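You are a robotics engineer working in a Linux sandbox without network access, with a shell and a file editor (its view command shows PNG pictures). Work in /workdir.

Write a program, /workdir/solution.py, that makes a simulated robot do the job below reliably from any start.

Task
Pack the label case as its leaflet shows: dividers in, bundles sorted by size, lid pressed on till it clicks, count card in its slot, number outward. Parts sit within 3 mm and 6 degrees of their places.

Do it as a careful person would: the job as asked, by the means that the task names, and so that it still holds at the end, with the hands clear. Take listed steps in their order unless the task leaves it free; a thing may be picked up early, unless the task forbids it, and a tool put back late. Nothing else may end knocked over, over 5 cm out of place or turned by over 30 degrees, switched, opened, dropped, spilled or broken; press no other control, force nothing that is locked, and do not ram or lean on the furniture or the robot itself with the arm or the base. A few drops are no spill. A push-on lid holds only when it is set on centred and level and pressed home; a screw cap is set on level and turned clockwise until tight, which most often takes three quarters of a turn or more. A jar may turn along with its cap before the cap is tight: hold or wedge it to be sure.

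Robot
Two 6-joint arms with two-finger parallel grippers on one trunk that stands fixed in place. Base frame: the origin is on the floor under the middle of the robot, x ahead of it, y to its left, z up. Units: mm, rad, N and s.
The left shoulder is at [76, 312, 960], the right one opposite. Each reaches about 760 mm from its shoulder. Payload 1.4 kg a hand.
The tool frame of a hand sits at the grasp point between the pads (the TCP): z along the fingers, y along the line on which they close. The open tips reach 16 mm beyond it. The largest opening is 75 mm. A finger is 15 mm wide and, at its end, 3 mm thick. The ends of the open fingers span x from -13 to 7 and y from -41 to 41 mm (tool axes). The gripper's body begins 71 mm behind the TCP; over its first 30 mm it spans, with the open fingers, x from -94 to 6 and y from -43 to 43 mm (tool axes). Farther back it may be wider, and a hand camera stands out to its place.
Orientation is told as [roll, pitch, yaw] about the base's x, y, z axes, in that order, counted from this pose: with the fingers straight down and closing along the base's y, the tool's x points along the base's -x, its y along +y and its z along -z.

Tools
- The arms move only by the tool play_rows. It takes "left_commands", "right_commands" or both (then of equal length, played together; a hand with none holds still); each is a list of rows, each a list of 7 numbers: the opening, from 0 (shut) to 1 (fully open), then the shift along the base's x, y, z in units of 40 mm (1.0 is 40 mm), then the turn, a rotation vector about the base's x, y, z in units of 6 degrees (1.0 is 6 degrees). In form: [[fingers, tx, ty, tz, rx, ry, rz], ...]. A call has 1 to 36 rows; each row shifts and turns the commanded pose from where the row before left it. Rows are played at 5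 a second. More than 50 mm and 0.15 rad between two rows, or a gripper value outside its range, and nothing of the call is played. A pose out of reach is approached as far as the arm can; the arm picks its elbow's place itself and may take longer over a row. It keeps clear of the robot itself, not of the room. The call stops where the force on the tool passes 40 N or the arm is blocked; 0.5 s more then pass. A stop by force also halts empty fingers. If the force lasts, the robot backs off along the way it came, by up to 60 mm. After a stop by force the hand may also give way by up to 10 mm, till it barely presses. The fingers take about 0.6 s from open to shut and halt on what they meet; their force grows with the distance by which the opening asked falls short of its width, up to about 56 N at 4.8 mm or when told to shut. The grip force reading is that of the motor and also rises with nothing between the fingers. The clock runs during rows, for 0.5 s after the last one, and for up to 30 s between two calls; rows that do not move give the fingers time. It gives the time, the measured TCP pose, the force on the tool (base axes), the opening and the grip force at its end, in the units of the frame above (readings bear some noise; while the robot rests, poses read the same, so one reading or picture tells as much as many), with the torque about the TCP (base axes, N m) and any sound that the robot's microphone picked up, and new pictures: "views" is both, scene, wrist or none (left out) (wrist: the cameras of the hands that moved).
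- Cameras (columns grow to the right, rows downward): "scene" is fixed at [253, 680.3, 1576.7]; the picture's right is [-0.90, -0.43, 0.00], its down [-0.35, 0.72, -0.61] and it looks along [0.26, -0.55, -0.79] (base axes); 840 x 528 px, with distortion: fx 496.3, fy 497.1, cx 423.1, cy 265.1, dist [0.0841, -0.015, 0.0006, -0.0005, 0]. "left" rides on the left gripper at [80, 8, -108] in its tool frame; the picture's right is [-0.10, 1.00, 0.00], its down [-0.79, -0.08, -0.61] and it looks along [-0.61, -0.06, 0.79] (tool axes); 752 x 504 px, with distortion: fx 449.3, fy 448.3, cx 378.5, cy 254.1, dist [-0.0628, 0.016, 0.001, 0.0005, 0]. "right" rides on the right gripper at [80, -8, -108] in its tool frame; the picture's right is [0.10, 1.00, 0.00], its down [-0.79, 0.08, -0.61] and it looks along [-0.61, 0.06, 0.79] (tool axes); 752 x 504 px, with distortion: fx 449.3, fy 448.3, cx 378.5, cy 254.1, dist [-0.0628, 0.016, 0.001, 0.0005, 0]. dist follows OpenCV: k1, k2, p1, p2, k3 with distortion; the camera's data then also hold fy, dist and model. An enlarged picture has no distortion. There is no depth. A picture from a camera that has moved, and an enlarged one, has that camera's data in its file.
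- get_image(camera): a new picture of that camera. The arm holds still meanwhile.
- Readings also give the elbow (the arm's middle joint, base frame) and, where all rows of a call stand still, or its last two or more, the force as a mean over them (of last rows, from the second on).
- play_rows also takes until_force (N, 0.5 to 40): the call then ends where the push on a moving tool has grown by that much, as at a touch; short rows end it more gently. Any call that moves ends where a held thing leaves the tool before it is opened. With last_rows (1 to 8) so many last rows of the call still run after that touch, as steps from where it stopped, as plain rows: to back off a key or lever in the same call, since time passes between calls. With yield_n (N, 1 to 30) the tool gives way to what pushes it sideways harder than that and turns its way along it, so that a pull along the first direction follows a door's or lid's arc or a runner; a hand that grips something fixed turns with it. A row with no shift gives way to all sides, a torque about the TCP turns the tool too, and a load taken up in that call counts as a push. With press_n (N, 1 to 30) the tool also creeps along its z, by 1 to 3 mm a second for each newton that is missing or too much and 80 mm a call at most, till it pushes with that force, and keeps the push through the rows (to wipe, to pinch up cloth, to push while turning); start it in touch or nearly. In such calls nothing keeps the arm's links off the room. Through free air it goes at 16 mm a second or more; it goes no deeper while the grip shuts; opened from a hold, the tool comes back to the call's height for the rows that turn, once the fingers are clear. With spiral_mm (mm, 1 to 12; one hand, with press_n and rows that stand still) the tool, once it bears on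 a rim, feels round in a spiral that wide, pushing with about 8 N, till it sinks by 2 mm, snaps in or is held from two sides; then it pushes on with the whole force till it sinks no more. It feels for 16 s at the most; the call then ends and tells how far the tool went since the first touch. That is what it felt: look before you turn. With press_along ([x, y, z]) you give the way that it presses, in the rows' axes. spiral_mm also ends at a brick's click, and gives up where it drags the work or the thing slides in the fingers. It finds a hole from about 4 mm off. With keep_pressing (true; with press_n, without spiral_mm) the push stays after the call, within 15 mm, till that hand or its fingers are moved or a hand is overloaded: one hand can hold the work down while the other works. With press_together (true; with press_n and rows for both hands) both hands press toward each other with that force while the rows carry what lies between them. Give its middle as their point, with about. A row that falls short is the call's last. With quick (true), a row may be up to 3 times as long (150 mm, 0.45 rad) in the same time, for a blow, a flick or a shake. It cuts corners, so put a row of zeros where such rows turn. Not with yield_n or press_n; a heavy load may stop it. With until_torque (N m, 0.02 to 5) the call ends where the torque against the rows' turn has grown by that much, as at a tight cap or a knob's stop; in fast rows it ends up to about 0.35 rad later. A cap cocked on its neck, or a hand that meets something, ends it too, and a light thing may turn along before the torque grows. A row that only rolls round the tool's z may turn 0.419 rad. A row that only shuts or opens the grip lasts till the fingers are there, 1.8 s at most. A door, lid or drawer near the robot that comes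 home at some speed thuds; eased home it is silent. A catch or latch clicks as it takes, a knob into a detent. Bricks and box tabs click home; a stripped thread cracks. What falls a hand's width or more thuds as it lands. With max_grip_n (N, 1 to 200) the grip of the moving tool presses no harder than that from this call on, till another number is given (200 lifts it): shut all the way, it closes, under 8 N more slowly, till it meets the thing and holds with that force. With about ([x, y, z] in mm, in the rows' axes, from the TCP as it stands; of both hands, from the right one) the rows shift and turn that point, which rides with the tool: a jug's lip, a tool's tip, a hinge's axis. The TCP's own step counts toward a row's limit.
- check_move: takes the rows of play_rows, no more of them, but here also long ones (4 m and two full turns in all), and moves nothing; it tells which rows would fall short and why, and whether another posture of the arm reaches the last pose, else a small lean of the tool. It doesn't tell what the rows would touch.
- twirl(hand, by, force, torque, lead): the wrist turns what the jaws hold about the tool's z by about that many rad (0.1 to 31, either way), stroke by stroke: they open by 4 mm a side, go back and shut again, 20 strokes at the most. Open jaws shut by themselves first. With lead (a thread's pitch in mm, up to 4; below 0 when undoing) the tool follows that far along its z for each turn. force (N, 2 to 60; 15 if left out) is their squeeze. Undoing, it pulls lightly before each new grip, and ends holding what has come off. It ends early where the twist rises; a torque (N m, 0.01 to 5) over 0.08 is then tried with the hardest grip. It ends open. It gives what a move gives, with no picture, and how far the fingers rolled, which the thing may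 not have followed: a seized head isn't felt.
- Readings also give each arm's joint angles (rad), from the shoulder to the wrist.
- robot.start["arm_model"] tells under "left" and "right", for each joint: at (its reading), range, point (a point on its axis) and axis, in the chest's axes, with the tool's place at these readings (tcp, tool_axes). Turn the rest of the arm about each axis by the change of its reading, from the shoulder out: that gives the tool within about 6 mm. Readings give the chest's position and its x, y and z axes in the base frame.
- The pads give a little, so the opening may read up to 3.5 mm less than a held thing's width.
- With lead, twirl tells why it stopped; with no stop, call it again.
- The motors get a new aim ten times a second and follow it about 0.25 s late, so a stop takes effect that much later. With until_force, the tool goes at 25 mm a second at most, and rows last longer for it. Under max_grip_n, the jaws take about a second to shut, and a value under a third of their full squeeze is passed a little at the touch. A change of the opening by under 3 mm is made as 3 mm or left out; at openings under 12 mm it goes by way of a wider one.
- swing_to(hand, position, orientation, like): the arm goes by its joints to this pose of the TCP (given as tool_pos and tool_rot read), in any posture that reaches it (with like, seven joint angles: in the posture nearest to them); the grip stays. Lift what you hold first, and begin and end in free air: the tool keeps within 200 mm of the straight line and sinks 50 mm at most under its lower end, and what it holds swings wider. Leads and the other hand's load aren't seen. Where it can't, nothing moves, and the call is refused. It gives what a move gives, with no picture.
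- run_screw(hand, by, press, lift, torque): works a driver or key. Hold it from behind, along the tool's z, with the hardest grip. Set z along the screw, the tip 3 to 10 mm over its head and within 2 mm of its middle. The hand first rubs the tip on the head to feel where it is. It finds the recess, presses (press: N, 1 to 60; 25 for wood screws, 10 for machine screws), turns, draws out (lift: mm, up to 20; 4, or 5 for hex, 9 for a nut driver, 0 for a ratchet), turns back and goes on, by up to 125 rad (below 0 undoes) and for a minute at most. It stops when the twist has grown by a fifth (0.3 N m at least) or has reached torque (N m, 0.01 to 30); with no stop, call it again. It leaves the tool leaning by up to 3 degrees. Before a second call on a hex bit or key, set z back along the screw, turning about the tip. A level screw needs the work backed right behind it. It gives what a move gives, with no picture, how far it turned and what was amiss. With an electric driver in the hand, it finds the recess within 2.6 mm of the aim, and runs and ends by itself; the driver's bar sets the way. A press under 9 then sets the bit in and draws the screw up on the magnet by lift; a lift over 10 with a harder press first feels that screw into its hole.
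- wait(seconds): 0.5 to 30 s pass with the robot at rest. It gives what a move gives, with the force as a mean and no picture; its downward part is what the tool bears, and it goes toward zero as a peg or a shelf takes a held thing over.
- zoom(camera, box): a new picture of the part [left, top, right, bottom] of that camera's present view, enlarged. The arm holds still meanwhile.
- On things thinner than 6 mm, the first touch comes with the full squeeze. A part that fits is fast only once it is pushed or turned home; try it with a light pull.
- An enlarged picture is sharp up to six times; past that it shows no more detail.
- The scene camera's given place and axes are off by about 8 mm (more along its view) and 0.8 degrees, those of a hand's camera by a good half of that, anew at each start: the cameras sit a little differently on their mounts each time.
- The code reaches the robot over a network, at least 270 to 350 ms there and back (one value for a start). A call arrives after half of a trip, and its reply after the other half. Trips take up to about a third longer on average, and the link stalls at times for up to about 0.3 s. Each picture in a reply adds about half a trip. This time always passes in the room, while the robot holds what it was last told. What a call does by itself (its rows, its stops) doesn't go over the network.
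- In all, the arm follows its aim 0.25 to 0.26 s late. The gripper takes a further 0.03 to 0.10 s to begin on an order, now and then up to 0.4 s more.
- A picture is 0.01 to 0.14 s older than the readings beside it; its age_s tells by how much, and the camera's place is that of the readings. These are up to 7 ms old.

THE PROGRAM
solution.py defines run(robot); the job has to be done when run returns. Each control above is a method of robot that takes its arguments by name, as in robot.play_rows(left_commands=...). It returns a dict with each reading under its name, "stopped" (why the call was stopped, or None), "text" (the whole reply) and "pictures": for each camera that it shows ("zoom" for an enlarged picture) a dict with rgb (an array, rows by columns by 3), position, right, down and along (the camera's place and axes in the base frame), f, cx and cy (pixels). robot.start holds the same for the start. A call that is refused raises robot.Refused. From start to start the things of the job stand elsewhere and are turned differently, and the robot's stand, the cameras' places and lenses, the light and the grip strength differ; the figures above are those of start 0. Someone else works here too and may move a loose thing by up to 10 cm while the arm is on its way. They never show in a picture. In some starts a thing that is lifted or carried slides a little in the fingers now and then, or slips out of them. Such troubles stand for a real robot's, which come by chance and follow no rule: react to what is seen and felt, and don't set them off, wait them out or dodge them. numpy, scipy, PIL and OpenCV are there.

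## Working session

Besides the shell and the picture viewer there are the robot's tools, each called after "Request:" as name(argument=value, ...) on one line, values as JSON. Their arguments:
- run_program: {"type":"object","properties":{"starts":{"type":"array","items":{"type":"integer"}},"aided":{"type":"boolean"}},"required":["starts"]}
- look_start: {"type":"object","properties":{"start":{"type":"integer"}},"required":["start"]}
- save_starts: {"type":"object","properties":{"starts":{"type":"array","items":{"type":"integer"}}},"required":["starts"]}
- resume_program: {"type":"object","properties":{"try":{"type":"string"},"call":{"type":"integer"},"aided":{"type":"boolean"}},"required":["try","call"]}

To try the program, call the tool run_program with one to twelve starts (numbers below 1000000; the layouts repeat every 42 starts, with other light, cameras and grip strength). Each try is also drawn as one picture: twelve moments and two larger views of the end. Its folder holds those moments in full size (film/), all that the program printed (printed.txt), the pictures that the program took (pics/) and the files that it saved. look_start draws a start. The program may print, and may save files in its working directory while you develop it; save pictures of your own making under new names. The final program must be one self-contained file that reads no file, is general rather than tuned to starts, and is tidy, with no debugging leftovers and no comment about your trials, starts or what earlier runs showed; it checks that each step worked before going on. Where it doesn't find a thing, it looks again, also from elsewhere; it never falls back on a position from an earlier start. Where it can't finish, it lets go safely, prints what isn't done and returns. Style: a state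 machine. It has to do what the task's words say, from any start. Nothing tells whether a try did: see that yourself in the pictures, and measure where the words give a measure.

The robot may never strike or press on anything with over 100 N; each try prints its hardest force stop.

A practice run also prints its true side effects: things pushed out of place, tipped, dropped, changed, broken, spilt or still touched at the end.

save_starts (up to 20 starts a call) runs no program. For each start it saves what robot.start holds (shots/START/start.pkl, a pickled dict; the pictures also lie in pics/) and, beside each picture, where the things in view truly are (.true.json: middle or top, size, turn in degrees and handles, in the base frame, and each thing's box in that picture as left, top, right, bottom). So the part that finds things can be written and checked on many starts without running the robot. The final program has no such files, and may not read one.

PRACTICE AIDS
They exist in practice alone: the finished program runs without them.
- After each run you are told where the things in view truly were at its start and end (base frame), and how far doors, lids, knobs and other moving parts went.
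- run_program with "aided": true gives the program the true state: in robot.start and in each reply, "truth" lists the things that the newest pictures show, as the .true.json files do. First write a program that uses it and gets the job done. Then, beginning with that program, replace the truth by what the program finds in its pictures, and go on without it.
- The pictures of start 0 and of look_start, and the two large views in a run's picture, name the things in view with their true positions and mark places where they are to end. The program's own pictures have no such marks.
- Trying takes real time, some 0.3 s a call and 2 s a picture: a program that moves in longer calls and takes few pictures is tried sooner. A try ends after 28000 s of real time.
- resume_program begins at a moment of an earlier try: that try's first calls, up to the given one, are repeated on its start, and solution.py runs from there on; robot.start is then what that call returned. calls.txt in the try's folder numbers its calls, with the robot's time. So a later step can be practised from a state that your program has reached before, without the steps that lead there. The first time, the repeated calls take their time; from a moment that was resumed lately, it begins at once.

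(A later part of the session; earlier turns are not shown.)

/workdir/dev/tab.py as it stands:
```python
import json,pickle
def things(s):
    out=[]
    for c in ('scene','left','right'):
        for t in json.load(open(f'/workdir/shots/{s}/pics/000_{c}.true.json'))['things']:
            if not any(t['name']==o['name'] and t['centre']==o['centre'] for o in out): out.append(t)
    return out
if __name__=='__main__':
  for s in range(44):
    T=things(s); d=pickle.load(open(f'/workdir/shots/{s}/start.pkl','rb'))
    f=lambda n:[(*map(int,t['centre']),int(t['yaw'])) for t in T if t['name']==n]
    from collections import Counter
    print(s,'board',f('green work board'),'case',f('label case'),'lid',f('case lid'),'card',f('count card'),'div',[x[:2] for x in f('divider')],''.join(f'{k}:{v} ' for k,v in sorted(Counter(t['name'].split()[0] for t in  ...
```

```bash
cd /workdir; cat dev/src/50_workplace.py dev/src/60_planning.py
```

```text
# ---------------------------------------------------------------------------------- workplace

WORK_AREA = np.array([[-330, -440], [150, 400]])


def settled(thing, where, level):
    """The pose in which the thing lies flat on a level, on the face that is lowest now."""
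    up = where[:3, np.abs(where[2, :3]).argmax()]
    axis = np.cross(up * np.sign(up[2]), Z)
    flat = nudged(where, np.r_[0, 0, 0, axis / np.sinc(np.arcsin(length(axis)) / np.pi)])
    flat[2, 3] = level + thing.reach(flat)
    return flat


class Workplace:
    """What is known of the things on the bench, kept up to date from the hand cameras."""

    def __init__(self):
        self.board, self.case, self.things = Thing("board", pose()), Thing("case", pose()), []
        self.held = self.in_hand = self.as_gripped = None

    def others(self, thing=None):
        return [t for t in [self.board, self.case] + self.things if t is not thing]

    def in_case(self, thing):
        x, y, _ = apply(inverse(self.case.pose), thing.middle)
        return thing is not self.held and -60 < x < 32 and abs(y) < 149

    def observe(self, arm):
        """Takes a picture, and finds its camera, the case and what the hand holds."""
        view = arm.look()
        if not arm.sightings:
            found = find_case(view, "station")
            if not found:
                return view
            arm.learn(found[1])
        if self.held:
            self.held.pose = arm.tool @ self.in_hand
        self.place_camera(arm, view)
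        if self.held:
            self.find_held(arm, view)
        return view

    def place_camera(self, arm, view):
        expected, covariance = arm.tool @ arm.mount, 4 * arm.camera_covariance()
        doubt = np.trace(covariance[:3, :3]) ** 0.5 / 200 + np.trace(covariance[3:, 3:]) ** 0.5
        radius = np.clip(view.lens[0, 0] * doubt, 15, 40)
        lever = np.c_[np.r_[X, 0, 0, 0], np.r_[Y, 0, 0, 0], np.r_[np.cross(Z, expected[:3, 3] - self.case.middle), Z]]
        drift = lever @ np.diag([1.5, 1.5, 0.01]) ** 2 @ lever.T
        by_board = fit_camera(view, self.board, self.others(self.board), expected, covariance, radius)
        by_case = fit_camera(view, self.case, self.others(self.case), expected, covariance + 4 * drift, radius + 5)
        case_seen = by_case.share > 0.5 and by_case.count > 50
        fits = [loosened(by_case, drift)] * case_seen + [by_board] * (by_board.share > 0.5 and by_board.count > 30)
        if fits:
            arm.learn(merged(fits))
        view.pose = arm.tool @ arm.mount
        if case_seen:
            self.move_case(view.pose @ inverse(by_case.pose) @ self.case.pose, view.eye)
        elif by_case.count > 50:
            found = find_case(view, "case")
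            if found:
                self.move_case(view.pose @ inverse(found[1].pose), view.eye)

    def move_case(self, where, eye):
        near = pose(np.clip(apply(inverse(where), eye)[1], -140, 140) * Y)
        change = levelled(where @ near) @ inverse(self.case.pose @ near)
        for thing in [t for t in self.things if self.in_case(t)] + [self.case]:
            thing.pose = change @ thing.pose

    def find_held(self, arm, view):
        tool, others = arm.tool, self.others(self.held)
        firm, slid = (fit_thing(view, self.held.kind, tool @ self.as_gripped, others, spread(shift, angle, tool), radius)
                      for shift, angle, radius in ((0.3, (0.007, 0.003, 0.007), 6), ((3, 0.3, 3), (0.01, 0.1, 0.01), 25)))
        if slid.share > max(firm.share + (0.05 if self.held.kind in SIZES else 0.4), 0.5):
            self.as_gripped, firm = inverse(tool) @ slid.pose, slid
        self.in_hand, self.held.pose = inverse(tool) @ firm.pose, firm.pose

    def fit_resting(self, view, kind, guess, others, radius=12):
        """Fits a thing that lies somewhere; if it lies flat on the board or the bench, it is held to that."""
        thing = Thing(kind, guess)
        if self.in_case(thing):
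            return fit_thing(view, kind, guess, others, spread((0.8, 2, 2), 0.06, self.case.pose), radius)
        best = fit_thing(view, kind, guess, others, spread((6, 6, 3), 0.03 if kind == "lid" else 0.15), radius)
        least = best.share - 0.15
        for where in (guess, best.pose):
            x, y, _ = where[:3, 3]
            flat = settled(thing, where, 0 if BOARD_X[0] < x < BOARD_X[1] and abs(y) < BOARD_Y[1] else BENCH)
            change = difference(flat, where)
            if length(change[3:]) < 0.125 and abs(change[2]) < 6:
                flat[:3, 3] = view.on_level(view.project(where[:3, 3]), flat[2, 3])
                fit = fit_thing(view, kind, flat, others, spread((3, 3, 0.1), (0.005, 0.005, 0.1)), 8)
                if fit.share > least:
                    best, least = fit, fit.share
        return best

    def find_again(self, view, thing):
        """Whether the thing is about where it was, which updates its pose; None if it doesn't show."""
        fit = self.fit_resting(view, thing.kind, thing.pose, self.others(thing))
        if fit.count < 25:
            return None
        if fit.share > 0.45:
            change, lengthwise = difference(fit.pose, thing.pose), thing.pose[:3, 0]
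            end_on = abs(apply(inverse(thing.pose), view.eye)[1]) < 0.3 * length(view.eye - thing.middle)
            if thing.kind in PLATES and end_on and length(change[:3]) < 4:
                change[:3] -= lengthwise * (lengthwise @ change[:3])
            thing.pose = nudged(thing.pose, change)
            self.find_print(view, thing)
        return fit.share > 0.45

    def find_print(self, view, thing):
        """Turns a thing's pose over if its print shows on the other side than believed."""
        if thing.kind in SIZES + ("card",):
            axis, flip = (1, Z) if thing.kind == "card" else (2, X)
            printed = shows_print(view, thing, axis, self.others(thing))
            if printed is not None:
                thing.print_seen = True
                if printed != (apply(inverse(thing.pose), view.eye)[axis] > 0):
                    thing.pose = thing.pose @ turn(flip, np.pi)

    def take_stock(self, view, sought=None):
        """Forgets the things that are gone from a view, and adds those that are new in it."""
        for thing in list(self.things):
            in_range = length(thing.middle - view.eye) < 400 and view.shows(view.project(thing.middle))
            if in_range and not thing.packed and self.find_again(view, thing) is False:
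                self.things.remove(thing)
        for middle, kind in itertools.product(HOLDERS, ("card", "divider")):
            guess = pose((*middle, SHAPES[kind][0].half[2])) @ turn(Z, np.pi / 2)
            if length(guess[:3, 3] - view.eye) < 400:
                self.add_best(view, kind, [guess])
        for kind in BUNDLES + ("card", "divider"):
            material = SHAPES[kind][-1].material
            if kind in BUNDLES or kind == sought and self.lacks(kind):
                for pixel, _ in blobs(view.materials[material] & self.unexplained(view, material), 60)[:12]:
                    spot = view.on_level(pixel, 10)
                    near = length(spot - view.eye) < 450 and (np.clip(spot[:2], *WORK_AREA) == spot[:2]).all()
                    if near and self.unexplained(view, material)[int(pixel[1]), int(pixel[0])]:
                        self.add_best(view, kind, match_patch(view, kind, pixel, 10))
        if self.lacks("lid"):
            bare = self.unexplained(view, *set(COLOURS) - {"mat", "wood"}) & ~self.unexplained(view, "mat")
            self.add_best(view, "lid", match_lid(view, bare))

    def lacks(self, kind):
        return sum(t.kind == kind for t in self.things) < sum(step.kind == kind for step in STEPS)

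    def unexplained(self, view, *materials):
        """The pixels where nothing known would show one of these materials."""
        mask = np.ones(view.free.shape, np.uint8)
        for thing in self.others():
            for b in SHAPES[thing.kind]:
                if b.material in materials:
                    edges = np.linspace(*np.swapaxes(BOX_EDGES, 0, 1), 2 + int(b.half.max() / 20)).reshape(-1, 3)
                    pixels = view.project(apply(thing.pose @ b.pose, edges * (b.half + 2)))
                    cv2.fillConvexPoly(mask, cv2.convexHull(np.clip(pixels, -9999, 9999).astype(np.int32)), 0)
        return mask > 0

    def add_best(self, view, kind, guesses):
        fits = [self.fit_resting(view, kind, g, self.others()) for g in guesses if not self.taken(g)]
        fits = [f for f in fits if f.share > 0.55 and f.count > 25 and not self.taken(f.pose)]
        if fits:
            self.things.append(Thing(kind, max(fits, key=lambda f: f.share).pose))
            self.find_print(view, self.things[-1])

    def taken(self, where):
        return any(length(t.middle - where[:3, 3]) < 12 for t in self.things if t.kind != "lid")


# ----------------------------------------------------------------------------------- planning

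TIP_CORNERS = np.array([[6, 0, 15.5], [-5.2, 0, 15.2]])
PAD, PAD_TO_CAMERA = np.array([0.4, 0, 11]), np.array([0.56, 0, -0.83])
# For each kind: how far its top is gripped, and how far above its place it may be let go.
GRIP_DEPTH = dict.fromkeys(SIZES, 7.0) | dict(divider=9.0, card=13.0, lid=13.0)
RELEASE_HEIGHT = dict.fromkeys(SIZES, 11.0) | dict(divider=6.0, card=4.0, lid=0.0)
RELAY_COST = 3.0

Plan = namedtuple("Plan", "arm thing grip approach width gap target final cost")


@functools.lru_cache
def hand_points(opening):
    """Points on the fingers, the body and the camera of a hand, in its tool axes."""
    points = []
    for z, count in ((15.5, 4), (10, 3), (4, 3), (-3, 3), (-12, 4), (-24, 4), (-38, 5), (-55, 5)):
        thickness = np.interp(z, FINGER[:5, 2], FINGER[:5, 1])
        across = np.linspace(-5.2 - 0.9 * (15.5 - z), 6, count)
        sides = [s * min(opening / 2 + t, 46) for s in (-1, 1) for t in (0, thickness)]
        points += itertools.product(across, sides, [z])
    points += itertools.product((-94, -70, -45, 6), np.linspace(-43, 43, 7), [-71])
    return np.r_[points + [(65, 0, -114), (40, 0, -120)], HAND_BULK]


def surroundings(robot_frame):
    """Boxes to keep out of: the robot's slab and arm feet, and the bench away from the board."""
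    own = [box("case", (-100, 150), (-600, 600), (0, 850))]
    own += [box("case", (-20, 120), (y - 70, y + 70), (0, 1100)) for y in (-300, 300)]
    bench = [box("case", (205, 500), (-700, 700), (BENCH, 300)), box("case", (-160, 205), (-700, -362), (BENCH, 50)),
             box("case", (-300, 205), (-700, -420), (BENCH, 90)), box("case", (-300, 205), (400, 700), (BENCH, 110))]
    return [b._replace(pose=robot_frame @ b.pose) for b in own] + bench


class Relief:
    """A height map of boxes, grown by several margins, for telling how much room a pose leaves."""
    MARGINS, ORIGIN = (12, 7, 4, 2, 1), np.array([-700, -700])

    def __init__(self, boxes):
        heights, self.layers = np.full((1050, 1400), BENCH, np.float32), {}
        for corners in sorted((apply(b.pose, CORNERS * b.half) for b in boxes), key=lambda c: c[:, 2].max()):
            cells = (corners[:, :2] - self.ORIGIN)[:, ::-1].round().astype(np.int32)
            cv2.fillConvexPoly(heights, cv2.convexHull(cells), float(corners[:, 2].max()))
        for margin in range(1, max(self.MARGINS) + 1):
            heights = cv2.dilate(heights, cv2.getStructuringElement((cv2.MORPH_RECT, cv2.MORPH_CROSS)[margin % 2], (3, 3)))
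            if margin in self.MARGINS:
                self.layers[margin] = heights + margin

    def room(self, poses, points):
        """For each pose, the widest margin that the points keep when carried there."""
        found = np.zeros(len(poses))
        for part in np.array_split(np.arange(len(poses)), 1 + len(poses) // 2000):
            placed = apply(poses[part], points)
            cells = np.moveaxis((placed[..., :2] - self.ORIGIN + 0.5).astype(int), -1, 0)
            cells, z = np.ravel_multi_index(cells, self.layers[1].shape, mode="clip"), placed[..., 2]
            for margin in self.MARGINS:
                clear = (z > self.layers[margin].ravel()[cells]).all(1)
                found[part[clear]] = margin
                part, cells, z = part[~clear], cells[~clear], z[~clear]
        return found

    def free_spots(self, count):
        """The middles of the widest empty patches of the board."""
        distance = cv2.distanceTransform((np.abs(self.layers[1] - 1) < 0.5).astype(np.uint8), cv2.DIST_L2, 5)
        for _ in range(count):
            _, widest, _, at = cv2.minMaxLoc(distance)
            if widest > 27:
                cv2.circle(distance, at, 55, 0, -1)
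                yield self.ORIGIN + at[::-1]


@functools.lru_cache
def grips_on(kind):
    """The grips to choose from: tool poses in the thing's axes, widths, and whether each can serve to pack it."""
    half, flips = Thing(kind, None).half, turn(Z, [0, np.pi])[:, None]
    top, width = (35.6, 56) if kind == "lid" else (half[2], 2 * half[1])
    ways = [(np.eye(4), width, True)] + [(turn(Z, np.pi / 2), 2 * half[0], False)] * (kind == "divider")
    found = []
    for way, width, final in ways:
        tools = (flips @ way @ turn(Y, np.radians(np.arange(-54, 46, 3))) @ FINGERS_DOWN @ pose(-PAD)).reshape(-1, 4, 4)
        tools[:, 2, 3] += top - GRIP_DEPTH[kind] - apply(tools, TIP_CORNERS)[..., 2].min(1)
        found += [(tool, width, final) for tool in tools]
    if kind in SIZES:
        for way, width in ((turn(Z, np.pi / 2), 2 * half[0]), (np.eye(4), 2 * half[1]), (turn(X, np.pi / 2), 2 * half[2])):
            tools = way @ flips @ turn(Y, np.radians(np.arange(0, 360, 10))) @ FINGERS_DOWN @ pose(-PAD - 3 * Z)
            found += [(tool, width, False) for tool in tools.reshape(-1, 4, 4)]
    return tuple(map(np.array, zip(*found)))


def backed_off(tool, distance):
    """The tool raised as steeply as the plane of its pads allows."""
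    closing = tool[..., :3, 1]
    up = Z - closing * closing[..., 2:]
    return pose(distance * up / np.maximum(length(up), 0.1)[..., None]) @ tool


class Planner:
    """Chooses grips, set-down places, viewpoints and paths among the things as they now lie."""

    def __init__(self, place, arms, without=None):
        self.place, self.arms = place, arms
        boxes = [b._replace(pose=t.pose @ b.pose) for t in place.others(without) for b in SHAPES[t.kind]]
        self.relief = Relief(boxes + surroundings(arms[0].robot_frame))

    def strain(self, arm, tools, openings):
        """How awkward each tool pose is for an arm: leaning, near a joint's limit, or hemmed in."""
        shape, tools = tools.shape[:-2], tools.reshape(-1, 4, 4)
        openings, costs = np.broadcast_to(openings, shape).ravel(), np.full(len(tools), np.inf)
        index = np.flatnonzero((tools[:, 2, 2] < -0.55) & (np.abs(tools[:, 2, 1]) < 0.65))
        if len(index):
            leeway = np.minimum(arm.leeway(tools[index]), arm.leeway(backed_off(tools[index], 35)))
            index, leeway = index[leeway > 0.06], leeway[leeway > 0.06]
            costs[index] = np.arccos(np.minimum(-tools[index, 2, 2], 1)) ** 2 + 3 * np.maximum(0.25 - leeway, 0)
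        for opening in np.unique(openings[index]):
            same = index[openings[index] == opening]
            room = np.minimum(*(self.relief.room(backed_off(tools[same], up), hand_points(opening)) for up in (0, 12)))
            costs[same] += np.where(room > 0, 1.5 / np.maximum(room, 1), np.inf)
        return costs.reshape(shape)

    def picks(self, arm, thing, poses):
        """For each pose and grip: the least cost of picking up, with the tool pose and finger gap that give it."""
        grips, widths, _ = grips_on(thing.kind)
        skews = (0, -0.1, 0.1, -0.2, 0.2) if thing.kind in ("divider", "card") else (0,)
        pivot = pose((thing.half[2] - GRIP_DEPTH[thing.kind] / 2) * Z)
        ways = [(skew, gap, pivot @ turn(X, skew) @ inverse(pivot) @ grips) for skew in skews for gap in (7.0, 3.5)]
        costs = np.array([self.strain(arm, poses[:, None] @ tools, widths + 2 * gap) + 60 * skew ** 2 + 2 / gap
                          for skew, gap, tools in ways])
        return costs.min(0), costs.argmin(0), ways

    def puts(self, arm, thing, poses, final):
        """For each pose and grip: the least cost of setting down, with the pose in which the thing is let go."""
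        grips, widths, packs = grips_on(thing.kind)
        thin = thing.kind in ("divider", "card")
        tips = np.array((0, -0.07, 0.07, -0.14, 0.14) if thin else (0,) if final else (0, -0.25, 0.25, -0.5, 0.5))
        if thin:
            foot = pose(-thing.half[2] * Z)
            targets = poses @ (foot @ turn(X, tips) @ inverse(foot))[:, None]
        else:
            targets = poses @ turn(X, tips)[:, None]
            targets[..., 2, 3] += thing.reach(targets) - thing.reach(poses)
        tools = pose(final * RELEASE_HEIGHT[thing.kind] * Z) @ targets[:, :, None] @ grips
        costs = self.strain(arm, tools, np.maximum(widths + 5, 13)) + ((200 if thin else 4) * tips ** 2)[:, None, None]
        costs += (thin + final) * 2 * np.maximum(0.6 - tools[..., 2, :3] @ PAD_TO_CAMERA, 0)
        costs[..., final & ~packs] = np.inf
        return costs.min(0), targets[costs.argmin(0), np.arange(len(poses))[:, None]]

    def resting_places(self, thing):
        if thing.kind in ("divider", "card"):
            spots = [m for m in HOLDERS if all(length(t.middle[:2] - m) > 20 for t in self.place.others(thing))]
            turns = turn(Z, [np.pi / 2, -np.pi / 2])
        else:
            spots = list(self.relief.free_spots(12 if thing.pose[2, 2] > 0.75 else 6)) * (thing.kind != "lid")
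            rolls = [0] if thing.pose[2, 2] > 0.75 else [0, np.pi / 2, -np.pi / 2]
            turns = (turn(Z, np.radians(np.arange(0, 360, 20)))[:, None] @ turn(X, rolls)).reshape(-1, 4, 4)
        return np.array([pose((*spot, thing.reach(turned))) @ turned for spot in spots for turned in turns])

    def transfer(self, thing, step, relays):
        """The first move of the cheapest way to pack a thing, setting it down on the way if relays is set."""
        grips, widths, _ = grips_on(thing.kind)
        goals = self.place.case.pose @ step.goal @ thing.twins()
        rests = self.resting_places(thing) if relays else []
        ahead = {arm: self.puts(arm, thing, goals, True) for arm in self.arms}
        if len(rests):
            packing, setting = ahead, {arm: self.puts(arm, thing, rests, False) for arm in self.arms}
            taking = {arm: self.picks(arm, thing, rests)[0] for arm in self.arms}
            for _ in range(2):
                onward = RELAY_COST + np.min([(taking[arm] + ahead[arm][0].min(0)).min(1) for arm in self.arms], 0)
                ahead = {arm: (np.r_[packing[arm][0], setting[arm][0] + onward[:, None]],
                               np.r_[packing[arm][1], setting[arm][1]]) for arm in self.arms}
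        plans = []
        for arm, (costs, targets) in ahead.items():
            picking, chosen, ways = self.picks(arm, thing, thing.pose[None])
            node, grip = np.unravel_index((picking + costs).argmin(), costs.shape)
            _, gap, tools = ways[chosen[0, grip]]
            final = node < len(goals)
            target = (inverse(self.place.case.pose) if final else np.eye(4)) @ targets[node, grip]
            plans.append(Plan(arm, thing, grips[grip], tools[grip], widths[grip], gap, target, final,
                              picking[0, grip] + costs[node, grip]))
        return min(plans, key=lambda plan: plan.cost)

    def viewpoint(self, arms, spot, sight, distance=290):
        """An arm and a tool pose that show a spot above the fingertips, as nearly along sight as can be."""
        turns = turn(Z, np.radians(np.arange(-105, 106, 15)))[:, None] @ turn(Y, np.radians(np.arange(-35, 31, 5)))
        found = []
        for arm in arms:
            ahead = arm.mount[:3, :3] @ [0, -0.25, 0.968]
            tools = pose(spot) @ turns.reshape(-1, 4, 4) @ FINGERS_DOWN @ pose(-arm.mount[:3, 3] - distance * ahead)
            costs = self.strain(arm, tools, WIDE_OPEN) - 6 * tools[:, :3, :3] @ ahead @ sight / length(sight) - tools[:, 1, 1]
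            found.append((costs.min(), arm, tools[costs.argmin()]))
        cost, arm, tool = min(found, key=lambda f: f[0])
        return (arm, tool) if np.isfinite(cost) else None

    def path(self, arm, goal):
        """Tool poses that lead up, across and down to a goal, as low as leaves enough room."""
        points, held = hand_points(round(max(arm.width, arm.opening))), self.place.held
        if held:
            points = np.r_[points, apply(self.place.in_hand, held.outline())]
        ends, found = np.array([arm.tool, goal]), []
        lowest = apply(ends, points)[..., 2].min(1)
        for ahead, level in itertools.product((0, 40, 90), (0, 38, 50, 65, 90, 130)):
            levels = np.maximum(lowest, level)
            joints = arm.joints_for(pose((levels - lowest)[:, None] * Z) @ ends)
            count = 3 + int(max(np.ptp(joints, axis=0).max() / 0.12, length(np.ptp(ends[:, :3, 3], axis=0)) / 30))
            shares = np.linspace(0, 1, 3 * count - 2)
            tools = arm.tool_for(np.linspace(*joints, len(shares)))
            tools[:, 2, 3] += np.linspace(*levels, len(shares)) - apply(tools, points)[..., 2].min(1)
            tools[:, 0, 3] += ahead * np.sin(np.pi * shares)
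            room = self.relief.room(tools, points)
            found.append((room.min() + room.mean() + 300 * min(arm.leeway(tools).min(), 0), tools[::3]))
            if found[-1][0] >= 2 * max(Relief.MARGINS):
                break
        return [*max(found, key=lambda f: f[0])[1], goal]
```

```bash
cd /workdir; cat dev/src/70_packer.py; cat dev/wrap.py dev/live.sh dev/build.sh dev/ed.py dev/t4.py
```

```text
# ------------------------------------------------------------------------------ state machine

SURVEY_SPOTS = dict(left=[(-15, 190), (-200, 210), (-190, 30)], right=[(-40, -130), (-70, -270), (-205, -240), (-200, -50)])
GRIP_FORCE = dict.fromkeys(SIZES, 35) | dict(divider=200, card=200, lid=200)
PECKS = [(0, 0, 0), (-1.5, 0, 0), (1.5, 0, 0), (0, -1.2, 0), (0, 1.2, 0), (-3, 0, 0), (3, 0, 0)]
PRESS_FORCE = 26
TRIES_PER_STEP = 8


class Unfinished(Exception):
    """The job can't be carried on."""


class Slipped(Exception):
    """What the hand held has left it."""


class Packer:
    """Each state is a method that returns the next state."""

    def __init__(self, robot):
        self.robot, self.place = robot, Workplace()
        self.arms = [Arm(robot, "left"), Arm(robot, "right")]
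        self.arm = self.step = self.plan = self.lost_at = None
        self.parked, self.packed, self.tries = set(), [None] * len(STEPS), [0] * len(STEPS)

    def run(self):
        state = self.locate
        try:
            while state:
                try:
                    state = state()
                except Slipped:
                    state = self.recover
        except (Unfinished, self.robot.Refused) as trouble:
            print("Stopped:", trouble)
        self.finish()

    # States.

    def locate(self):
        views = {arm: arm.view_of(self.robot.start["pictures"][arm.side]) for arm in self.arms}
        for view in [View(self.robot.start["pictures"]["scene"]), *views.values()]:
            view.pose = pose(-BOARD_HEIGHT * Z) @ view.pose
            found = find_case(view, "station")
            if found:
                for arm in self.arms:
                    arm.stand = inverse(pose(BOARD_HEIGHT * Z) @ found[0]) @ arm.foot
                return self.survey
        raise Unfinished("the case is not to be seen")

    def survey(self):
        for arm in self.arms[::-1]:
            for spot in SURVEY_SPOTS[arm.side]:
                self.look_at(spot, [arm])
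        return self.choose

    def choose(self):
        if None not in self.packed:
            return None
        index = self.packed.index(None)
        self.step, self.tries[index] = STEPS[index], self.tries[index] + 1
        if self.tries[index] > TRIES_PER_STEP:
            raise Unfinished(f"too many tries at the {self.step.kind}")
        loose = [t for t in self.place.things if t.kind == self.step.kind and not t.packed]
        loose = [t for t in loose if self.place.in_case(t)] or loose
        for relays in (False, True):
            plans = [self.planner(t).transfer(t, self.step, relays) for t in loose]
            self.plan = min(plans, key=lambda plan: plan.cost, default=None)
            if self.plan and self.plan.cost < (np.inf if relays else 5.5):
                return self.approach
        return self.search

    def search(self):
        spots = sum(SURVEY_SPOTS.values(), [])
        if self.lost_at is not None:
            spots = [self.lost_at] + sorted(spots, key=lambda spot: length(spot - self.lost_at))
        self.lost_at, slant = None, 0.4 * Y * (sum(self.tries) % 3 - 1)
        for spot in spots:
            self.look_at(spot, self.arms, 0.25 * X + slant - Z)
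            if not self.place.lacks(self.step.kind):
                break
        return self.choose

    def approach(self):
        plan, thing = self.plan, self.plan.thing
        planned = thing.pose
        self.travel(plan.arm, backed_off(planned @ plan.approach, 30), plan.width + 2 * plan.gap)
        view = self.observe()
        if self.place.find_again(view, thing) is False:
            self.place.things.remove(thing)
            self.lost_at = thing.middle[:2]
            return self.search
        change = difference(thing.pose, planned)
        return self.grasp if length(change[:3]) < 6 and length(change[3:]) < 0.15 else self.choose

    def grasp(self):
        plan, thing, arm, place = self.plan, self.plan.thing, self.arm, self.place
        if not self.reach(backed_off(thing.pose @ plan.approach, 22), 2.5):
            return self.back_away
        if not self.reach(thing.pose @ plan.approach, 1.5, until_force=15):
            return self.back_away
        arm.set_fingers(0, max_grip_n=GRIP_FORCE[thing.kind])
        if not max(plan.width - 4, 0.5) < arm.width < plan.width + 2.5:
            arm.set_fingers(max(arm.width, plan.width) + 2 * plan.gap)
            return self.back_away
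        off = difference(inverse(arm.tool) @ thing.pose, inverse(plan.approach)) * (1, 0, 1, 0, 1, 0)
        place.held, place.as_gripped = thing, nudged(inverse(plan.grip), off)
        place.in_hand, self.pecks = place.as_gripped, 0
        arm.move(pose(18 * Z) @ arm.tool, pace=6)
        return self.carry

    def carry(self):
        self.check_held()
        self.travel(self.arm, pose(32 * Z) @ self.target() @ inverse(self.place.in_hand))
        self.observe()
        return self.insert if self.plan.final else self.set_down

    def set_down(self):
        if self.place.held.kind in SIZES:
            self.steer(6 * Z, 4.0)
            self.lower(0 * Z)
        elif not (self.steer((HOLDER_RIM + 3) * Z, 0.5) and self.lower(2 * Z)):
            return self.retry
        return self.release

    def insert(self):
        kind, lean = self.step.kind, (self.plan.target @ self.plan.grip)[:3, 2] * (1, 1, 0)
        peck = self.step.goal[:3, :3] @ PECKS[self.pecks % len(PECKS)] - lean
        if kind in SIZES:
            aside = np.sign(np.diff(BUNDLE_Y[kind])[0]) * 2.0 * Y
            stages = [(30 * Z + aside, 1.3), (21 * Z + aside, 3.0), (17 * Z + peck, 0.9)]
        else:
            stages = dict(divider=[(17 * Z + peck, 0.9)], card=[(15 * Z + peck, 0.8)], lid=[(27 * Z, 1.5), (13 * Z + peck, 0.8)])[kind]
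        for offset, tolerance in stages:
            self.steer(offset, tolerance)
        if not self.lower(self.release_height() * Z + peck):
            return self.retry
        return self.press if kind == "lid" else self.release

    def retry(self):
        self.pecks += 1
        if self.pecks > 8:
            raise Unfinished(f"the {self.step.kind} doesn't go in")
        self.arm.move(pose(15 * Z) @ self.arm.tool, pace=6)
        return self.carry

    def press(self):
        self.arm.play(np.zeros((15, 6)), press_n=PRESS_FORCE, press_along=[0, 0, -1])
        clicked = "snap" in self.arm.reply.get("heard", "")
        self.arm.command = self.arm.reading
        self.arm.play(np.zeros((2, 6)))
        return self.release if clicked else self.retry

    def release(self):
        arm, thing = self.arm, self.place.held
        arm.set_fingers(max(self.plan.width + 5, 13))
        self.place.held = None
        arm.move(backed_off(arm.tool, 15), pace=6)
        arm.move(backed_off(arm.tool, 35), pace=18)
        if self.plan.final:
            thing.pose = self.place.case.pose @ self.step.goal
        else:
            thing.pose = settled(thing, thing.pose, 0)
        return self.verify

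    def verify(self):
        thing = self.plan.thing
        if thing.kind in PLATES:
            sight = thing.pose[:3, 1] * np.sign(thing.pose[:3, 1] @ (X - self.arm.outward * Y))
            self.travel(*self.planner().viewpoint([self.arm], thing.middle, sight - Z, 210))
        if self.place.find_again(self.observe(), thing) is False:
            self.place.things.remove(thing)
            self.lost_at = thing.middle[:2]
            return self.search
        if self.plan.final and self.seated(thing, self.step):
            thing.packed, self.packed[self.packed.index(None)] = True, thing
        return self.choose

    def back_away(self):
        self.arm.move(backed_off(self.arm.tool, 30), pace=8)
        return self.choose

    def recover(self):
        thing, self.place.held = self.place.held, None
        self.place.things.remove(thing)
        self.lost_at = self.arm.tool[:2, 3]
        self.arm.move(backed_off(self.arm.tool, 30), pace=8)
        return self.search

    def finish(self):
        for arm in self.arms:
            self.park(arm)
        left = [step.kind for step, thing in zip(STEPS, self.packed) if thing is None]
        print("Not done: " + ", ".join(left) if left else "The case is packed.")

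    # Actions that the states share.

    def planner(self, without=None):
        return Planner(self.place, self.arms, without or self.place.held)

    def observe(self):
        self.check_held()
        return self.place.observe(self.arm)

    def check_held(self):
        if self.place.held and self.arm.width < max(self.plan.width - 5, 0.4):
            raise Slipped

    def park(self, arm):
        if arm not in self.parked:
            aside = arm.robot_frame @ pose((290, 520 * arm.outward, 960)) @ FINGERS_DOWN
            arm.opening = WIDE_OPEN
            arm.move(*self.planner().path(arm, aside), pace=48)
            self.parked.add(arm)

    def travel(self, arm, tool, opening=None):
        for other in self.arms:
            if other is not arm:
                self.park(other)
        self.arm, arm.opening = arm, arm.opening if opening is None else min(opening, WIDE_OPEN)
        self.parked.discard(arm)
        arm.move(*self.planner().path(arm, tool), pace=32 if self.place.held else 48)

    def look_at(self, spot, arms, sight=0.25 * X - Z):
        found = self.planner().viewpoint(arms, (*spot, 10), sight)
        if found:
            self.travel(*found, WIDE_OPEN)
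            self.place.take_stock(self.observe(), self.step and self.step.kind)

    def reach(self, tool, tolerance, **options):
        """Moves the tool to a pose, by its readings; whether it got there."""
        for _ in range(4):
            if length(difference(tool, self.arm.tool)[:3]) < tolerance:
                return True
            if not self.arm.move(tool, pace=6, **options):
                return False
        return length(difference(tool, self.arm.tool)[:3]) < 2 * tolerance

    def target(self):
        return self.place.case.pose @ self.plan.target if self.plan.final else self.plan.target

    def aim(self, offset):
        """The tool pose that has the held thing at its target plus an offset."""
        return pose(self.place.case.pose[:3, :3] @ offset) @ self.target() @ inverse(self.place.in_hand)

    def steer(self, offset, tolerance):
        """Brings the held thing to its target plus an offset, by sight; whether it got there."""
        held = self.place.held
        corners = CORNERS[CORNERS[:, 2] < 0] * held.half
        for _ in range(5):
            self.arm.move(self.aim(offset), pace=4)
            self.observe()
            miss = apply(held.pose, corners) - apply(self.aim(offset) @ self.place.in_hand, corners)
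            if np.abs(miss[:, :2]).max() < tolerance and abs(miss[:, 2].mean()) < 2.5:
                return True
        return False

    def lower(self, offset):
        """Lowers the held thing in short steps to its target plus an offset; False if it lands on something first."""
        arm, goal = self.arm, self.aim(offset)
        for _ in range(12):
            above, lag = arm.tool[2, 3] - goal[2, 3], arm.lag[2]
            if above < 0.7 or lag > 4:
                break
            arm.move(pose((above - lag - np.clip(above, 1, 3)) * Z) @ goal, touching=True)
            self.check_held()
        self.observe()
        return above < 1.5

    def release_height(self):
        """The least height above its place at which the fingers can open without touching anything."""
        heights = np.linspace(0, RELEASE_HEIGHT[self.step.kind], 12)[2:]
        tools = pose(heights[:, None] * Z) @ self.target() @ inverse(self.place.in_hand)
        room = self.planner().relief.room(tools, hand_points(max(self.plan.width + 5, 13)))
        return min(heights[room >= 2], default=heights[-1])

    def seated(self, thing, step):
        misses = difference(thing.pose, self.place.case.pose @ step.goal @ thing.twins())
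        return length(misses[0, :3]) < 2.6 and length(misses[:, 3:]).min() < 0.09


def run(robot):
    Packer(robot).run()
"""Development wrapper: logs states, calls and snapshots."""
from dbg import *
import contextlib,traceback
KIND={'divider':'divider','count card':'card','case lid':'lid','l label bundle':'red','spare label bundle':'purple','label case':'case',**{k+' label bundle':k for k in SIZES}}
class Proxy:
    def __init__(s,r): s.r=r; s.start=r.start; s.Refused=r.Refused; s.n=0; s.pics={'left':0,'right':0,'scene':0,'zoom':0}; s.truth=None; s.last=None
    def __getattr__(s,name):
        if name.startswith('__') or name=='r': raise AttributeError(name)
        def f(**kw):
            o=getattr(s.r,name)(**kw); s.n+=1
            for c in o.get('pictures',{}): s.pics[c]+=1; s.last=(c,s.pics[c],{k:v for k,v in o['pictures'][c].items() if k!='rgb'}); s.truth=o.get('truth')
            if name=='play_rows':
                h='left' if 'left_commands' in kw else 'right'; rows=np.array(kw[h+'_commands'])
                extra={k:v for k,v in o.items() if not k.startswith(('left','right','chest')) and k not in('text','stopped','clock','truth','pictures')}
                print(f"   #{s.n} t{o['clock']} {h[0]} n{len(rows)} g{rows[0,0]*75:.0f} d",rows[:,1:4].sum(0)*40,'w',o[h+'_grip_width'],o[h+'_grasp_force'],'F',o[h+'_force'],{k:v for k,v in kw.items() if 'comm' not in k} or '',('STOP '+o['stopped']) if o['stopped'] else '',('EXTRA '+str(extra)) if extra else '')
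            return o
        return f
def rv(T): return np.degrees(Rotation.from_matrix(T[:3,:3]).as_euler('xyz'))
def snap(place,arm):
    a=copy.copy(arm); a.robot=None; a.reply=None; return pickle.dumps((place,a))
def run_logged(robot,main=None):
    px=Proxy(robot); log=[]; W=None
    if 'truth' in robot.start:
        c=[t for t in robot.start['truth'] if t['name']=='green work board']
        if c: W=np.array(c[0]['centre'])+[92.6,0,0]
    P=Packer(px); obs=Workplace.observe; t0=time.time()
    def observe(self,arm):
        b=snap(self,arm); v=obs(self,arm); log.append(dict(state=b,pic=px.last,truth=px.truth,W=W,call=px.n,st=cur[0]))
        line=f'  L{len(log)-1} #{px.n} tool {arm.tool[:3,3]} lag {arm.lag[2]:.1f} case {self.case.middle[:2]} {rv(self.case.pose)[2]:.2f} '+' '.join(notes); notes.clear()
        if self.held and P.plan: d=difference(self.held.pose,P.target()); e=difference(self.in_hand,inverse(P.plan.grip)); line+=f' off {d[:3]} {np.degrees(d[3:])} slide {e[:3]} {np.degrees(e[4]):.1f}'+err(self.held)
        print(line); return v
    def err(t):
        if W is None or not px.truth: return ''
        c=[t.middle-(np.array(u['centre'])-W-(12*Z if t.kind=='lid' else 0)) for u in px.truth if KIND.get(u['name'])==t.kind]
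        return f' ERR {min(c,key=length).round(1)}' if c else ''
    notes=[]; cur=['']; fc=packer.fit_camera; ft=packer.fit_thing; fa=Workplace.find_again; ts=Workplace.take_stock; lastfit=[None]
    def fit_camera_(v,l,*a): f=fc(v,l,*a); notes.append(f'{l.kind[0]}{f.share:.2f}/{f.count}'); return f
    fr=Workplace.fit_resting
    def fr_(*a): f=lastfit[0]=fr(*a); return f
    Workplace.fit_resting=fr_
    def fit_thing_(v,k,*a):
        f=ft(v,k,*a)
        if sys._getframe(2).f_code.co_name=='find_held': notes.append(f'h{f.share:.2f}/{f.count}')
        return f
    def find_again_(self,v,t):
        p=t.pose; r=fa(self,v,t); d=difference(t.pose,p)
        if sys._getframe(1).f_code.co_name!='take_stock' or r is False: print(f'  again {t.kind} {r} {lastfit[0].share:.2f}/{lastfit[0].count} at',t.middle,rv(t.pose).round(),'moved',d[:3],np.degrees(d[3:]).round(1),err(t))
        return r
    def take_stock_(self,v,*a):
        old=list(self.things); t=time.process_time(); ts(self,v,*a)
        for t_ in self.things:
            if t_ not in old: print('  new',t_.kind,t_.middle,rv(t_.pose).round(),t_.print_seen,err(t_))
    packer.fit_camera=fit_camera_; packer.fit_thing=fit_thing_; Workplace.observe=observe; Workplace.find_again=find_again_; Workplace.take_stock=take_stock_
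    def wrap(name):
        f=getattr(P,name)
        def g():
            cur[0]=name; print(f'== {name} #{px.n} real {time.time()-t0:.0f} cpu {time.process_time():.0f}',flush=True); r=f()
            if name=='choose' and P.plan and r:
                p=P.plan; print(f'PLAN step {P.packed.index(None) if None in P.packed else -1} {p.thing.kind} at',p.thing.middle.round(),p.arm.side,'w',p.width,'gap',p.gap,'final',p.final,'cost %.2f'%p.cost,'grip',rv(p.grip@FINGERS_DOWN).round(),'skew %.0f'%np.degrees(length(difference(p.grip,p.approach)[3:])),'target',p.target[:3,3].round(),rv(p.target).round())
            return r
        g.__name__=name; setattr(P,name,g)
    import inspect,re
    src=inspect.getsource(Packer); 
    for n in re.findall(r'def (\w+)\(self\)',src[src.index('# States.'):src.index('# Actions')]): wrap(n)
    with open('out.txt','w') as f, contextlib.redirect_stdout(f):
        try: (main or Packer.run)(P)
        except Exception: traceback.print_exc(file=f)
    pickle.dump(log,open('log.pkl','wb')); print(open('out.txt').read().splitlines()[-1][:200],P.tries)
#!/bin/sh
# builds, and freezes a copy for the next batch
sh /workdir/dev/build.sh; mkdir -p /workdir/dev/live; cp /workdir/dev/packer.py /workdir/dev/wrap.py /workdir/dev/live/
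cat > /workdir/solution.py <<'F'
import sys,os,importlib.util
os.environ.setdefault('OMP_NUM_THREADS','1'); os.environ.setdefault('OPENBLAS_NUM_THREADS','1'); sys.path.insert(0,'/workdir/dev')
for n in('packer','wrap'):
    s=importlib.util.spec_from_file_location(n,f'/workdir/dev/live/{n}.py'); m=sys.modules[n]=importlib.util.module_from_spec(s); s.loader.exec_module(m)
def run(robot): m.run_logged(robot)
F
#!/bin/sh
cat /workdir/dev/src/*.py > /workdir/dev/packer.py
def sub(f,*pairs):
    import glob
    p=glob.glob(f'/workdir/dev/src/{f}*')[0] if '.' not in f else f'/workdir/dev/{f}'; s=open(p).read()
    for a,b in zip(pairs[::2],pairs[1::2]):
        if isinstance(a,tuple):
            assert s.count(a[0])==1,(a[0],s.count(a[0])); i=s.index(a[0]); j=s.index(a[1],i+1) if a[1] else len(s); s=s[:i]+b+s[j:]
        else:
            assert s.count(a)==1,(a,s.count(a)); s=s.replace(a,b)
    open(p,'w').write(s)
# offline planning on truth layouts
from wrap import *
class R: pass
def world(s):
    r=R(); r.start=pickle.load(open(f'shots/{s}/start.pkl','rb')); C=case_of(s); arms=[Arm(r,h) for h in('left','right')]; w=Workplace()
    for a in arms: a.stand=inverse(C)@a.foot
    for t in truth(s):
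        k=KIND.get(t['name'])
        if k in(None,'case'): continue
        c=np.array(t['centre'])-C[:3,3]; yaw=np.radians(t['yaw']+dict(card=180).get(k,90)); T=pose(c-11.7*Z*(k=='lid'))@turn(Z,yaw)
        if t['tilt']>60: T=T@turn(X,np.pi/2)
        elif t['tilt']>3:
            ax=-Y if c[0]<-235 and not(c[1]<-312 and c[0]>-250) else X; T=nudged(T,np.r_[0,0,0,ax*np.radians(t['tilt'])])
        w.things.append(Thing(k,T))
    return w,arms
if __name__=='__main__':
  for s in map(int,sys.argv[1:]):
    w,arms=world(s); line=f'{s} {case_of(s)[0,3]-92.6:.0f},{case_of(s)[1,3]:.0f}:'; t0=time.time()
    for step in STEPS:
        line+=' '+step.kind[:1]+str(len(step.kind))*(step.kind[0]=='x')+'='
        for k in range(4):
            loose=[t for t in w.things if t.kind==step.kind and not t.packed]
            if not loose: line+='none'; w.things.append(Thing(step.kind,step.goal)); w.things[-1].packed=True; break
            for relays in(False,True):
                p=min((Planner(w,arms,t).transfer(t,step,relays) for t in loose),key=lambda p:p.cost)
                if p.cost<5.5: break
            sk=np.degrees(length(difference(p.grip,p.approach)[3:])); tip=np.degrees(length(difference(p.target,settled(p.thing,p.target,0))[3:]))
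            line+=(f'{p.arm.side[0].upper()}{np.degrees(np.arccos(min(1,-(p.target@p.grip)[2,2]))):.0f}'+(f's{sk:.0f}' if sk>1 else '')+(f't{tip:.0f}' if tip>1 else '')) if np.isfinite(p.cost) else '#FAIL#'
            if p.final or not np.isfinite(p.cost): p.thing.pose=step.goal; p.thing.packed=True; break
            p.thing.pose=settled(p.thing,p.target,0)
    print(line,f'{time.time()-t0:.0f}s',flush=True)
```

View /workdir/start0/pics/000_scene.png

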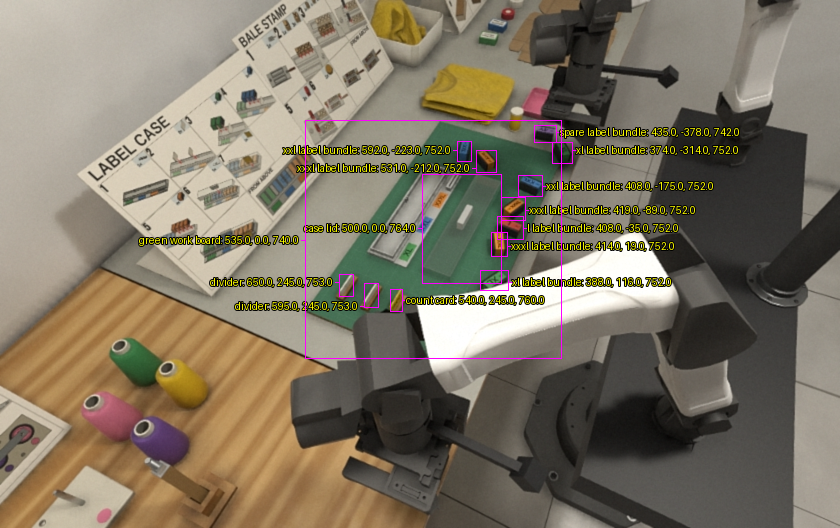

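```bash
cd /workdir; sh dev/build.sh; cat dev/dbg.py; (PYTHONPATH=dev OMP_NUM_THREADS=1 python3 dev/t4.py 0 2 3 5 12 25 27 > /tmp/a.txt &  PYTHONPATH=dev OMP_NUM_THREADS=1 python3 dev/t4.py 34 6 11 15 19 20 21 > /tmp/b.txt; wait); cat /tmp/a.txt /tmp/b.txt
```

```text
import sys,os,pickle,json,glob,time
os.environ.setdefault('OMP_NUM_THREADS','1'); os.environ.setdefault('OPENBLAS_NUM_THREADS','1')
sys.path.insert(0,'/workdir/dev')
import packer
from packer import *
from mont import mont
from tab import things as truth
np.set_printoptions(precision=2,suppress=True,linewidth=200)
def draw(v,things,scale=1):
    im=cv2.resize(v.image[...,::-1].clip(0,255).astype(np.uint8),None,fx=scale,fy=scale,interpolation=cv2.INTER_CUBIC)
    for t in things:
        S=edge_probes(v,t,[o for o in things if o is not t])
        if S:
            o,sc=edge_matches(v,S,3); good=(sc*np.exp(-.5*(o/.8)**2)).max(1)
            for u,g in zip(S.pixels,good): cv2.circle(im,tuple((((u+.5)*scale-.5)*16).astype(int).tolist()),9,(0,0,255) if g<.15 else (255,255,0),-1,cv2.LINE_AA,4)
    return im
def case_of(s):
    c=[t for t in truth(s%42) if t['name']=='count card'][0]['centre']; return pose([c[0]+87.6,c[1]-245,740])Traceback (most recent call last):
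Traceback (most recent call last):
  File "/workdir/dev/t4.py", line 2, in <module>
    from wrap import *
  File "/workdir/dev/wrap.py", line 2, in <module>
    from dbg import *
  File "/workdir/dev/dbg.py", line 4, in <module>
    import packer
  File "/workdir/dev/packer.py", line 13, in <module>
    import cv2
ModuleNotFoundError: No module named 'cv2'
  File "/workdir/dev/t4.py", line 2, in <module>
    from wrap import *
  File "/workdir/dev/wrap.py", line 2, in <module>
    from dbg import *
  File "/workdir/dev/dbg.py", line 4, in <module>
    import packer
  File "/workdir/dev/packer.py", line 13, in <module>
    import cv2
ModuleNotFoundError: No module named 'cv2'
```

```bash
cd /workdir; cat dev/z6.py dev/sh.sh dev/ev.sh dev/m2.py dev/z1.py dev/rp.py; ls; ls runs 2>/dev/null | tail -20; df -h /workdir | tail -1
```

```text
from t4 import *
seen={}
for s in range(42): seen.setdefault(tuple((case_of(s)[:2,3]-[92.6,0]).round()),[]).append(s)
leans=np.arange(-60,61,3)
for k in sorted(seen):
    if k[0]<430: continue
    w,arms=world(seen[k][0]); line=f'{k[0]:.0f},{k[1]:.0f} x{len(seen[k])}: '
    for name,p in(('card',(-87.6,245,32)),('d1',(-32.6,245,20)),('d2',(22.4,245,20)),('slot',(-50.6,-116,40))):
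        line+=f' | {name}'
        for a in arms:
            for sk in range(0,60):
                T=pose(p)@turn(Y,-np.radians(sk))@turn(Z,[np.pi/2,-np.pi/2])[:,None]@turn(Y,np.radians(leans))@FINGERS_DOWN@pose(-PAD)
                lw=np.minimum(a.leeway(T),a.leeway(pose(15*Z)@T)); lw[apply(T,HAND_BULK)[...,2].min(-1)<25]=-1
                if lw.max()>0: f,l=np.unravel_index(lw.argmax(),lw.shape); line+=f' {a.side[0]} s{sk:2d} l{leans[l]:3d}f{f}'; break
            else: line+=f' {a.side[0]} ---       '
    print(line)
#!/bin/sh
# compact view of a run log
grep -v '^   #' /workdir/runs/$1/out.txt | grep -v '^== \(carry\|grasp\|approach\|choose\|verify\|insert\|release\)' | sed -E 's/tool \[[^]]*\] //; s/ +/ /g; s/\[ /[/g; s/([0-9]\.[0-9])[0-9]([] ])/\1\2/g' | cut -c1-170
#!/bin/sh
# unusual events of a run
awk '/^  L[0-9]/{l=$1} /^== (retry|search|recover|back_away|finish|inspect|tamp|put_back)|False [01]\.|again .* None|STOP|heard|Stopped|Error|again .* True .*moved/{print l,$0} /^PLAN/{if($3==s)print l,$0; s=$3}' /workdir/runs/$1/out.txt | grep -v 'again .* True' | sed -E 's/ +/ /g; s/\[ /[/g; s/([0-9])\.[0-9]*([] ,])/\1\2/g; s/real [0-9]+ cpu [0-9]+//; s/moved.*ERR/ERR/; s/ target.*//; s/stopped in row//; s/F \[[^]]*\]//' | cut -c1-${2:-125} | uniq -f1
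# montage of looks from several runs: mode run:idx ...
from rp import *
mode=sys.argv[1]; ims=[]
if os.path.exists('/workdir/pics/m1.png'): os.remove('/workdir/pics/m1.png')
for s in sys.argv[2:]:
    r,i=s.split(':'); w,a,v=replay(load(r.replace('_','_start'))[int(i)])
    if mode=='c': u=v.project(apply(a.tool,[0,0,22])); ims+=[crop(v,w.others(),u,(80,105),2,l) for l in(False,True)]
    else: ims.append(draw(v,w.others() if mode=='f' else [],.8))
mont(ims,4 if mode=='c' else 2,'/workdir/pics/m1.png')
# enlarged crops round a thing: kind run:idx...
from rp import *
kind,*idx=sys.argv[1:]; ims=[]
if os.path.exists('/workdir/pics/m1.png'): os.remove('/workdir/pics/m1.png')
for s in idx:
    r,i=s.split(':'); e=load(r.replace('_','_start'))[int(i)]
    w,a,v=replay(e); t=min([t for t in w.things if t.kind==kind],key=lambda t:length(v.project(t.middle)-(376,150)))
    if t is not w.held: f=w.fit_resting(v,t.kind,t.pose,w.others(t)); t.pose=f.pose; print(i,round(f.share,2),f.count,t.middle,rv(t.pose),true_of(e,kind,t.middle))
    u=v.project(t.middle); ims+=[crop(v,w.others(),u,(70,48),4,l) for l in(False,True)]
mont(ims,2,'/workdir/pics/m1.png')
"""Replays logged looks."""
from wrap import *
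def load(run):
    d=glob.glob(f'/workdir/runs/{run}')[0]; L=pickle.load(open(d+'/log.pkl','rb'))
    for e in L: e['dir']=d
    return L
def picture(e):
    c,k,meta=e['pic']; f=sorted(glob.glob(e['dir']+f'/pics/*_{c}.png'),key=lambda f:int(os.path.basename(f).split('_')[0]))[k-(c=='zoom')]
    return dict(meta,rgb=cv2.imread(f)[...,::-1])
class Fake:
    def __init__(s,e): s.e=e
    def get_image(s,camera): return dict(pictures={camera:picture(s.e)})
def refresh(w):
    for t in w.others():
        keep={k:v for k,v in t.__dict__.items() if k in('print_seen','packed','covariance')}; t.__init__(t.kind,t.pose); t.__dict__.update(keep)
    for k,v in Workplace().__dict__.items(): w.__dict__.setdefault(k,v)
def replay(e):
    w,a=pickle.loads(e['state']); a.robot=Fake(e); refresh(w); v=w.observe(a); return w,a,v
def crop(v,things,centre,half,scale,lines=True):
    im=draw(v,things if lines else [],scale); u=(np.array(centre)*scale).astype(int); h=np.array(half)*scale
    u=np.clip(u,h,np.array(im.shape[1::-1])-h).astype(int); h=h.astype(int); return im[u[1]-h[1]:u[1]+h[1],u[0]-h[0]:u[0]+h[0]]
def true_of(e,kind,near):
    c=[np.array(u['centre'])-e['W']-(12*Z if kind=='lid' else 0) for u in e['truth'] if KIND.get(u['name'])==kind]
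    return min(c,key=lambda p:length(p-near)) if c else None
if __name__=='__main__':
    run,mode,*idx=sys.argv[1:]; L=load(run); ims=[]
    if os.path.exists('/workdir/pics/m1.png'): os.remove('/workdir/pics/m1.png')
    for i in map(int,idx):
        w,a,v=replay(L[i])
        if mode=='f': ims.append(draw(v,w.others(),.85))
        if mode=='r': ims.append(draw(v,[],.85))
        if mode=='c':
            u=v.project(apply(a.tool,[0,0,22])); ims+=[crop(v,w.others(),u,(80,105),2,l) for l in(False,True)]
    mont(ims,2 if mode in 'fr' else 4,'/workdir/pics/m1.png')
dev
pics
runs
shots
solution.py
start0
016_start48
016_start51
016_start52
016_start55
016_start56
016_start58
016_start61
017_start49
017_start53
017_start57
017_start60
017_start62
017_start64
017_start65
017_start66
017_start68
017_start69
017_start71
017_start83
018_start14
/dev/vda        252G  4.6G   77G   6% /
```

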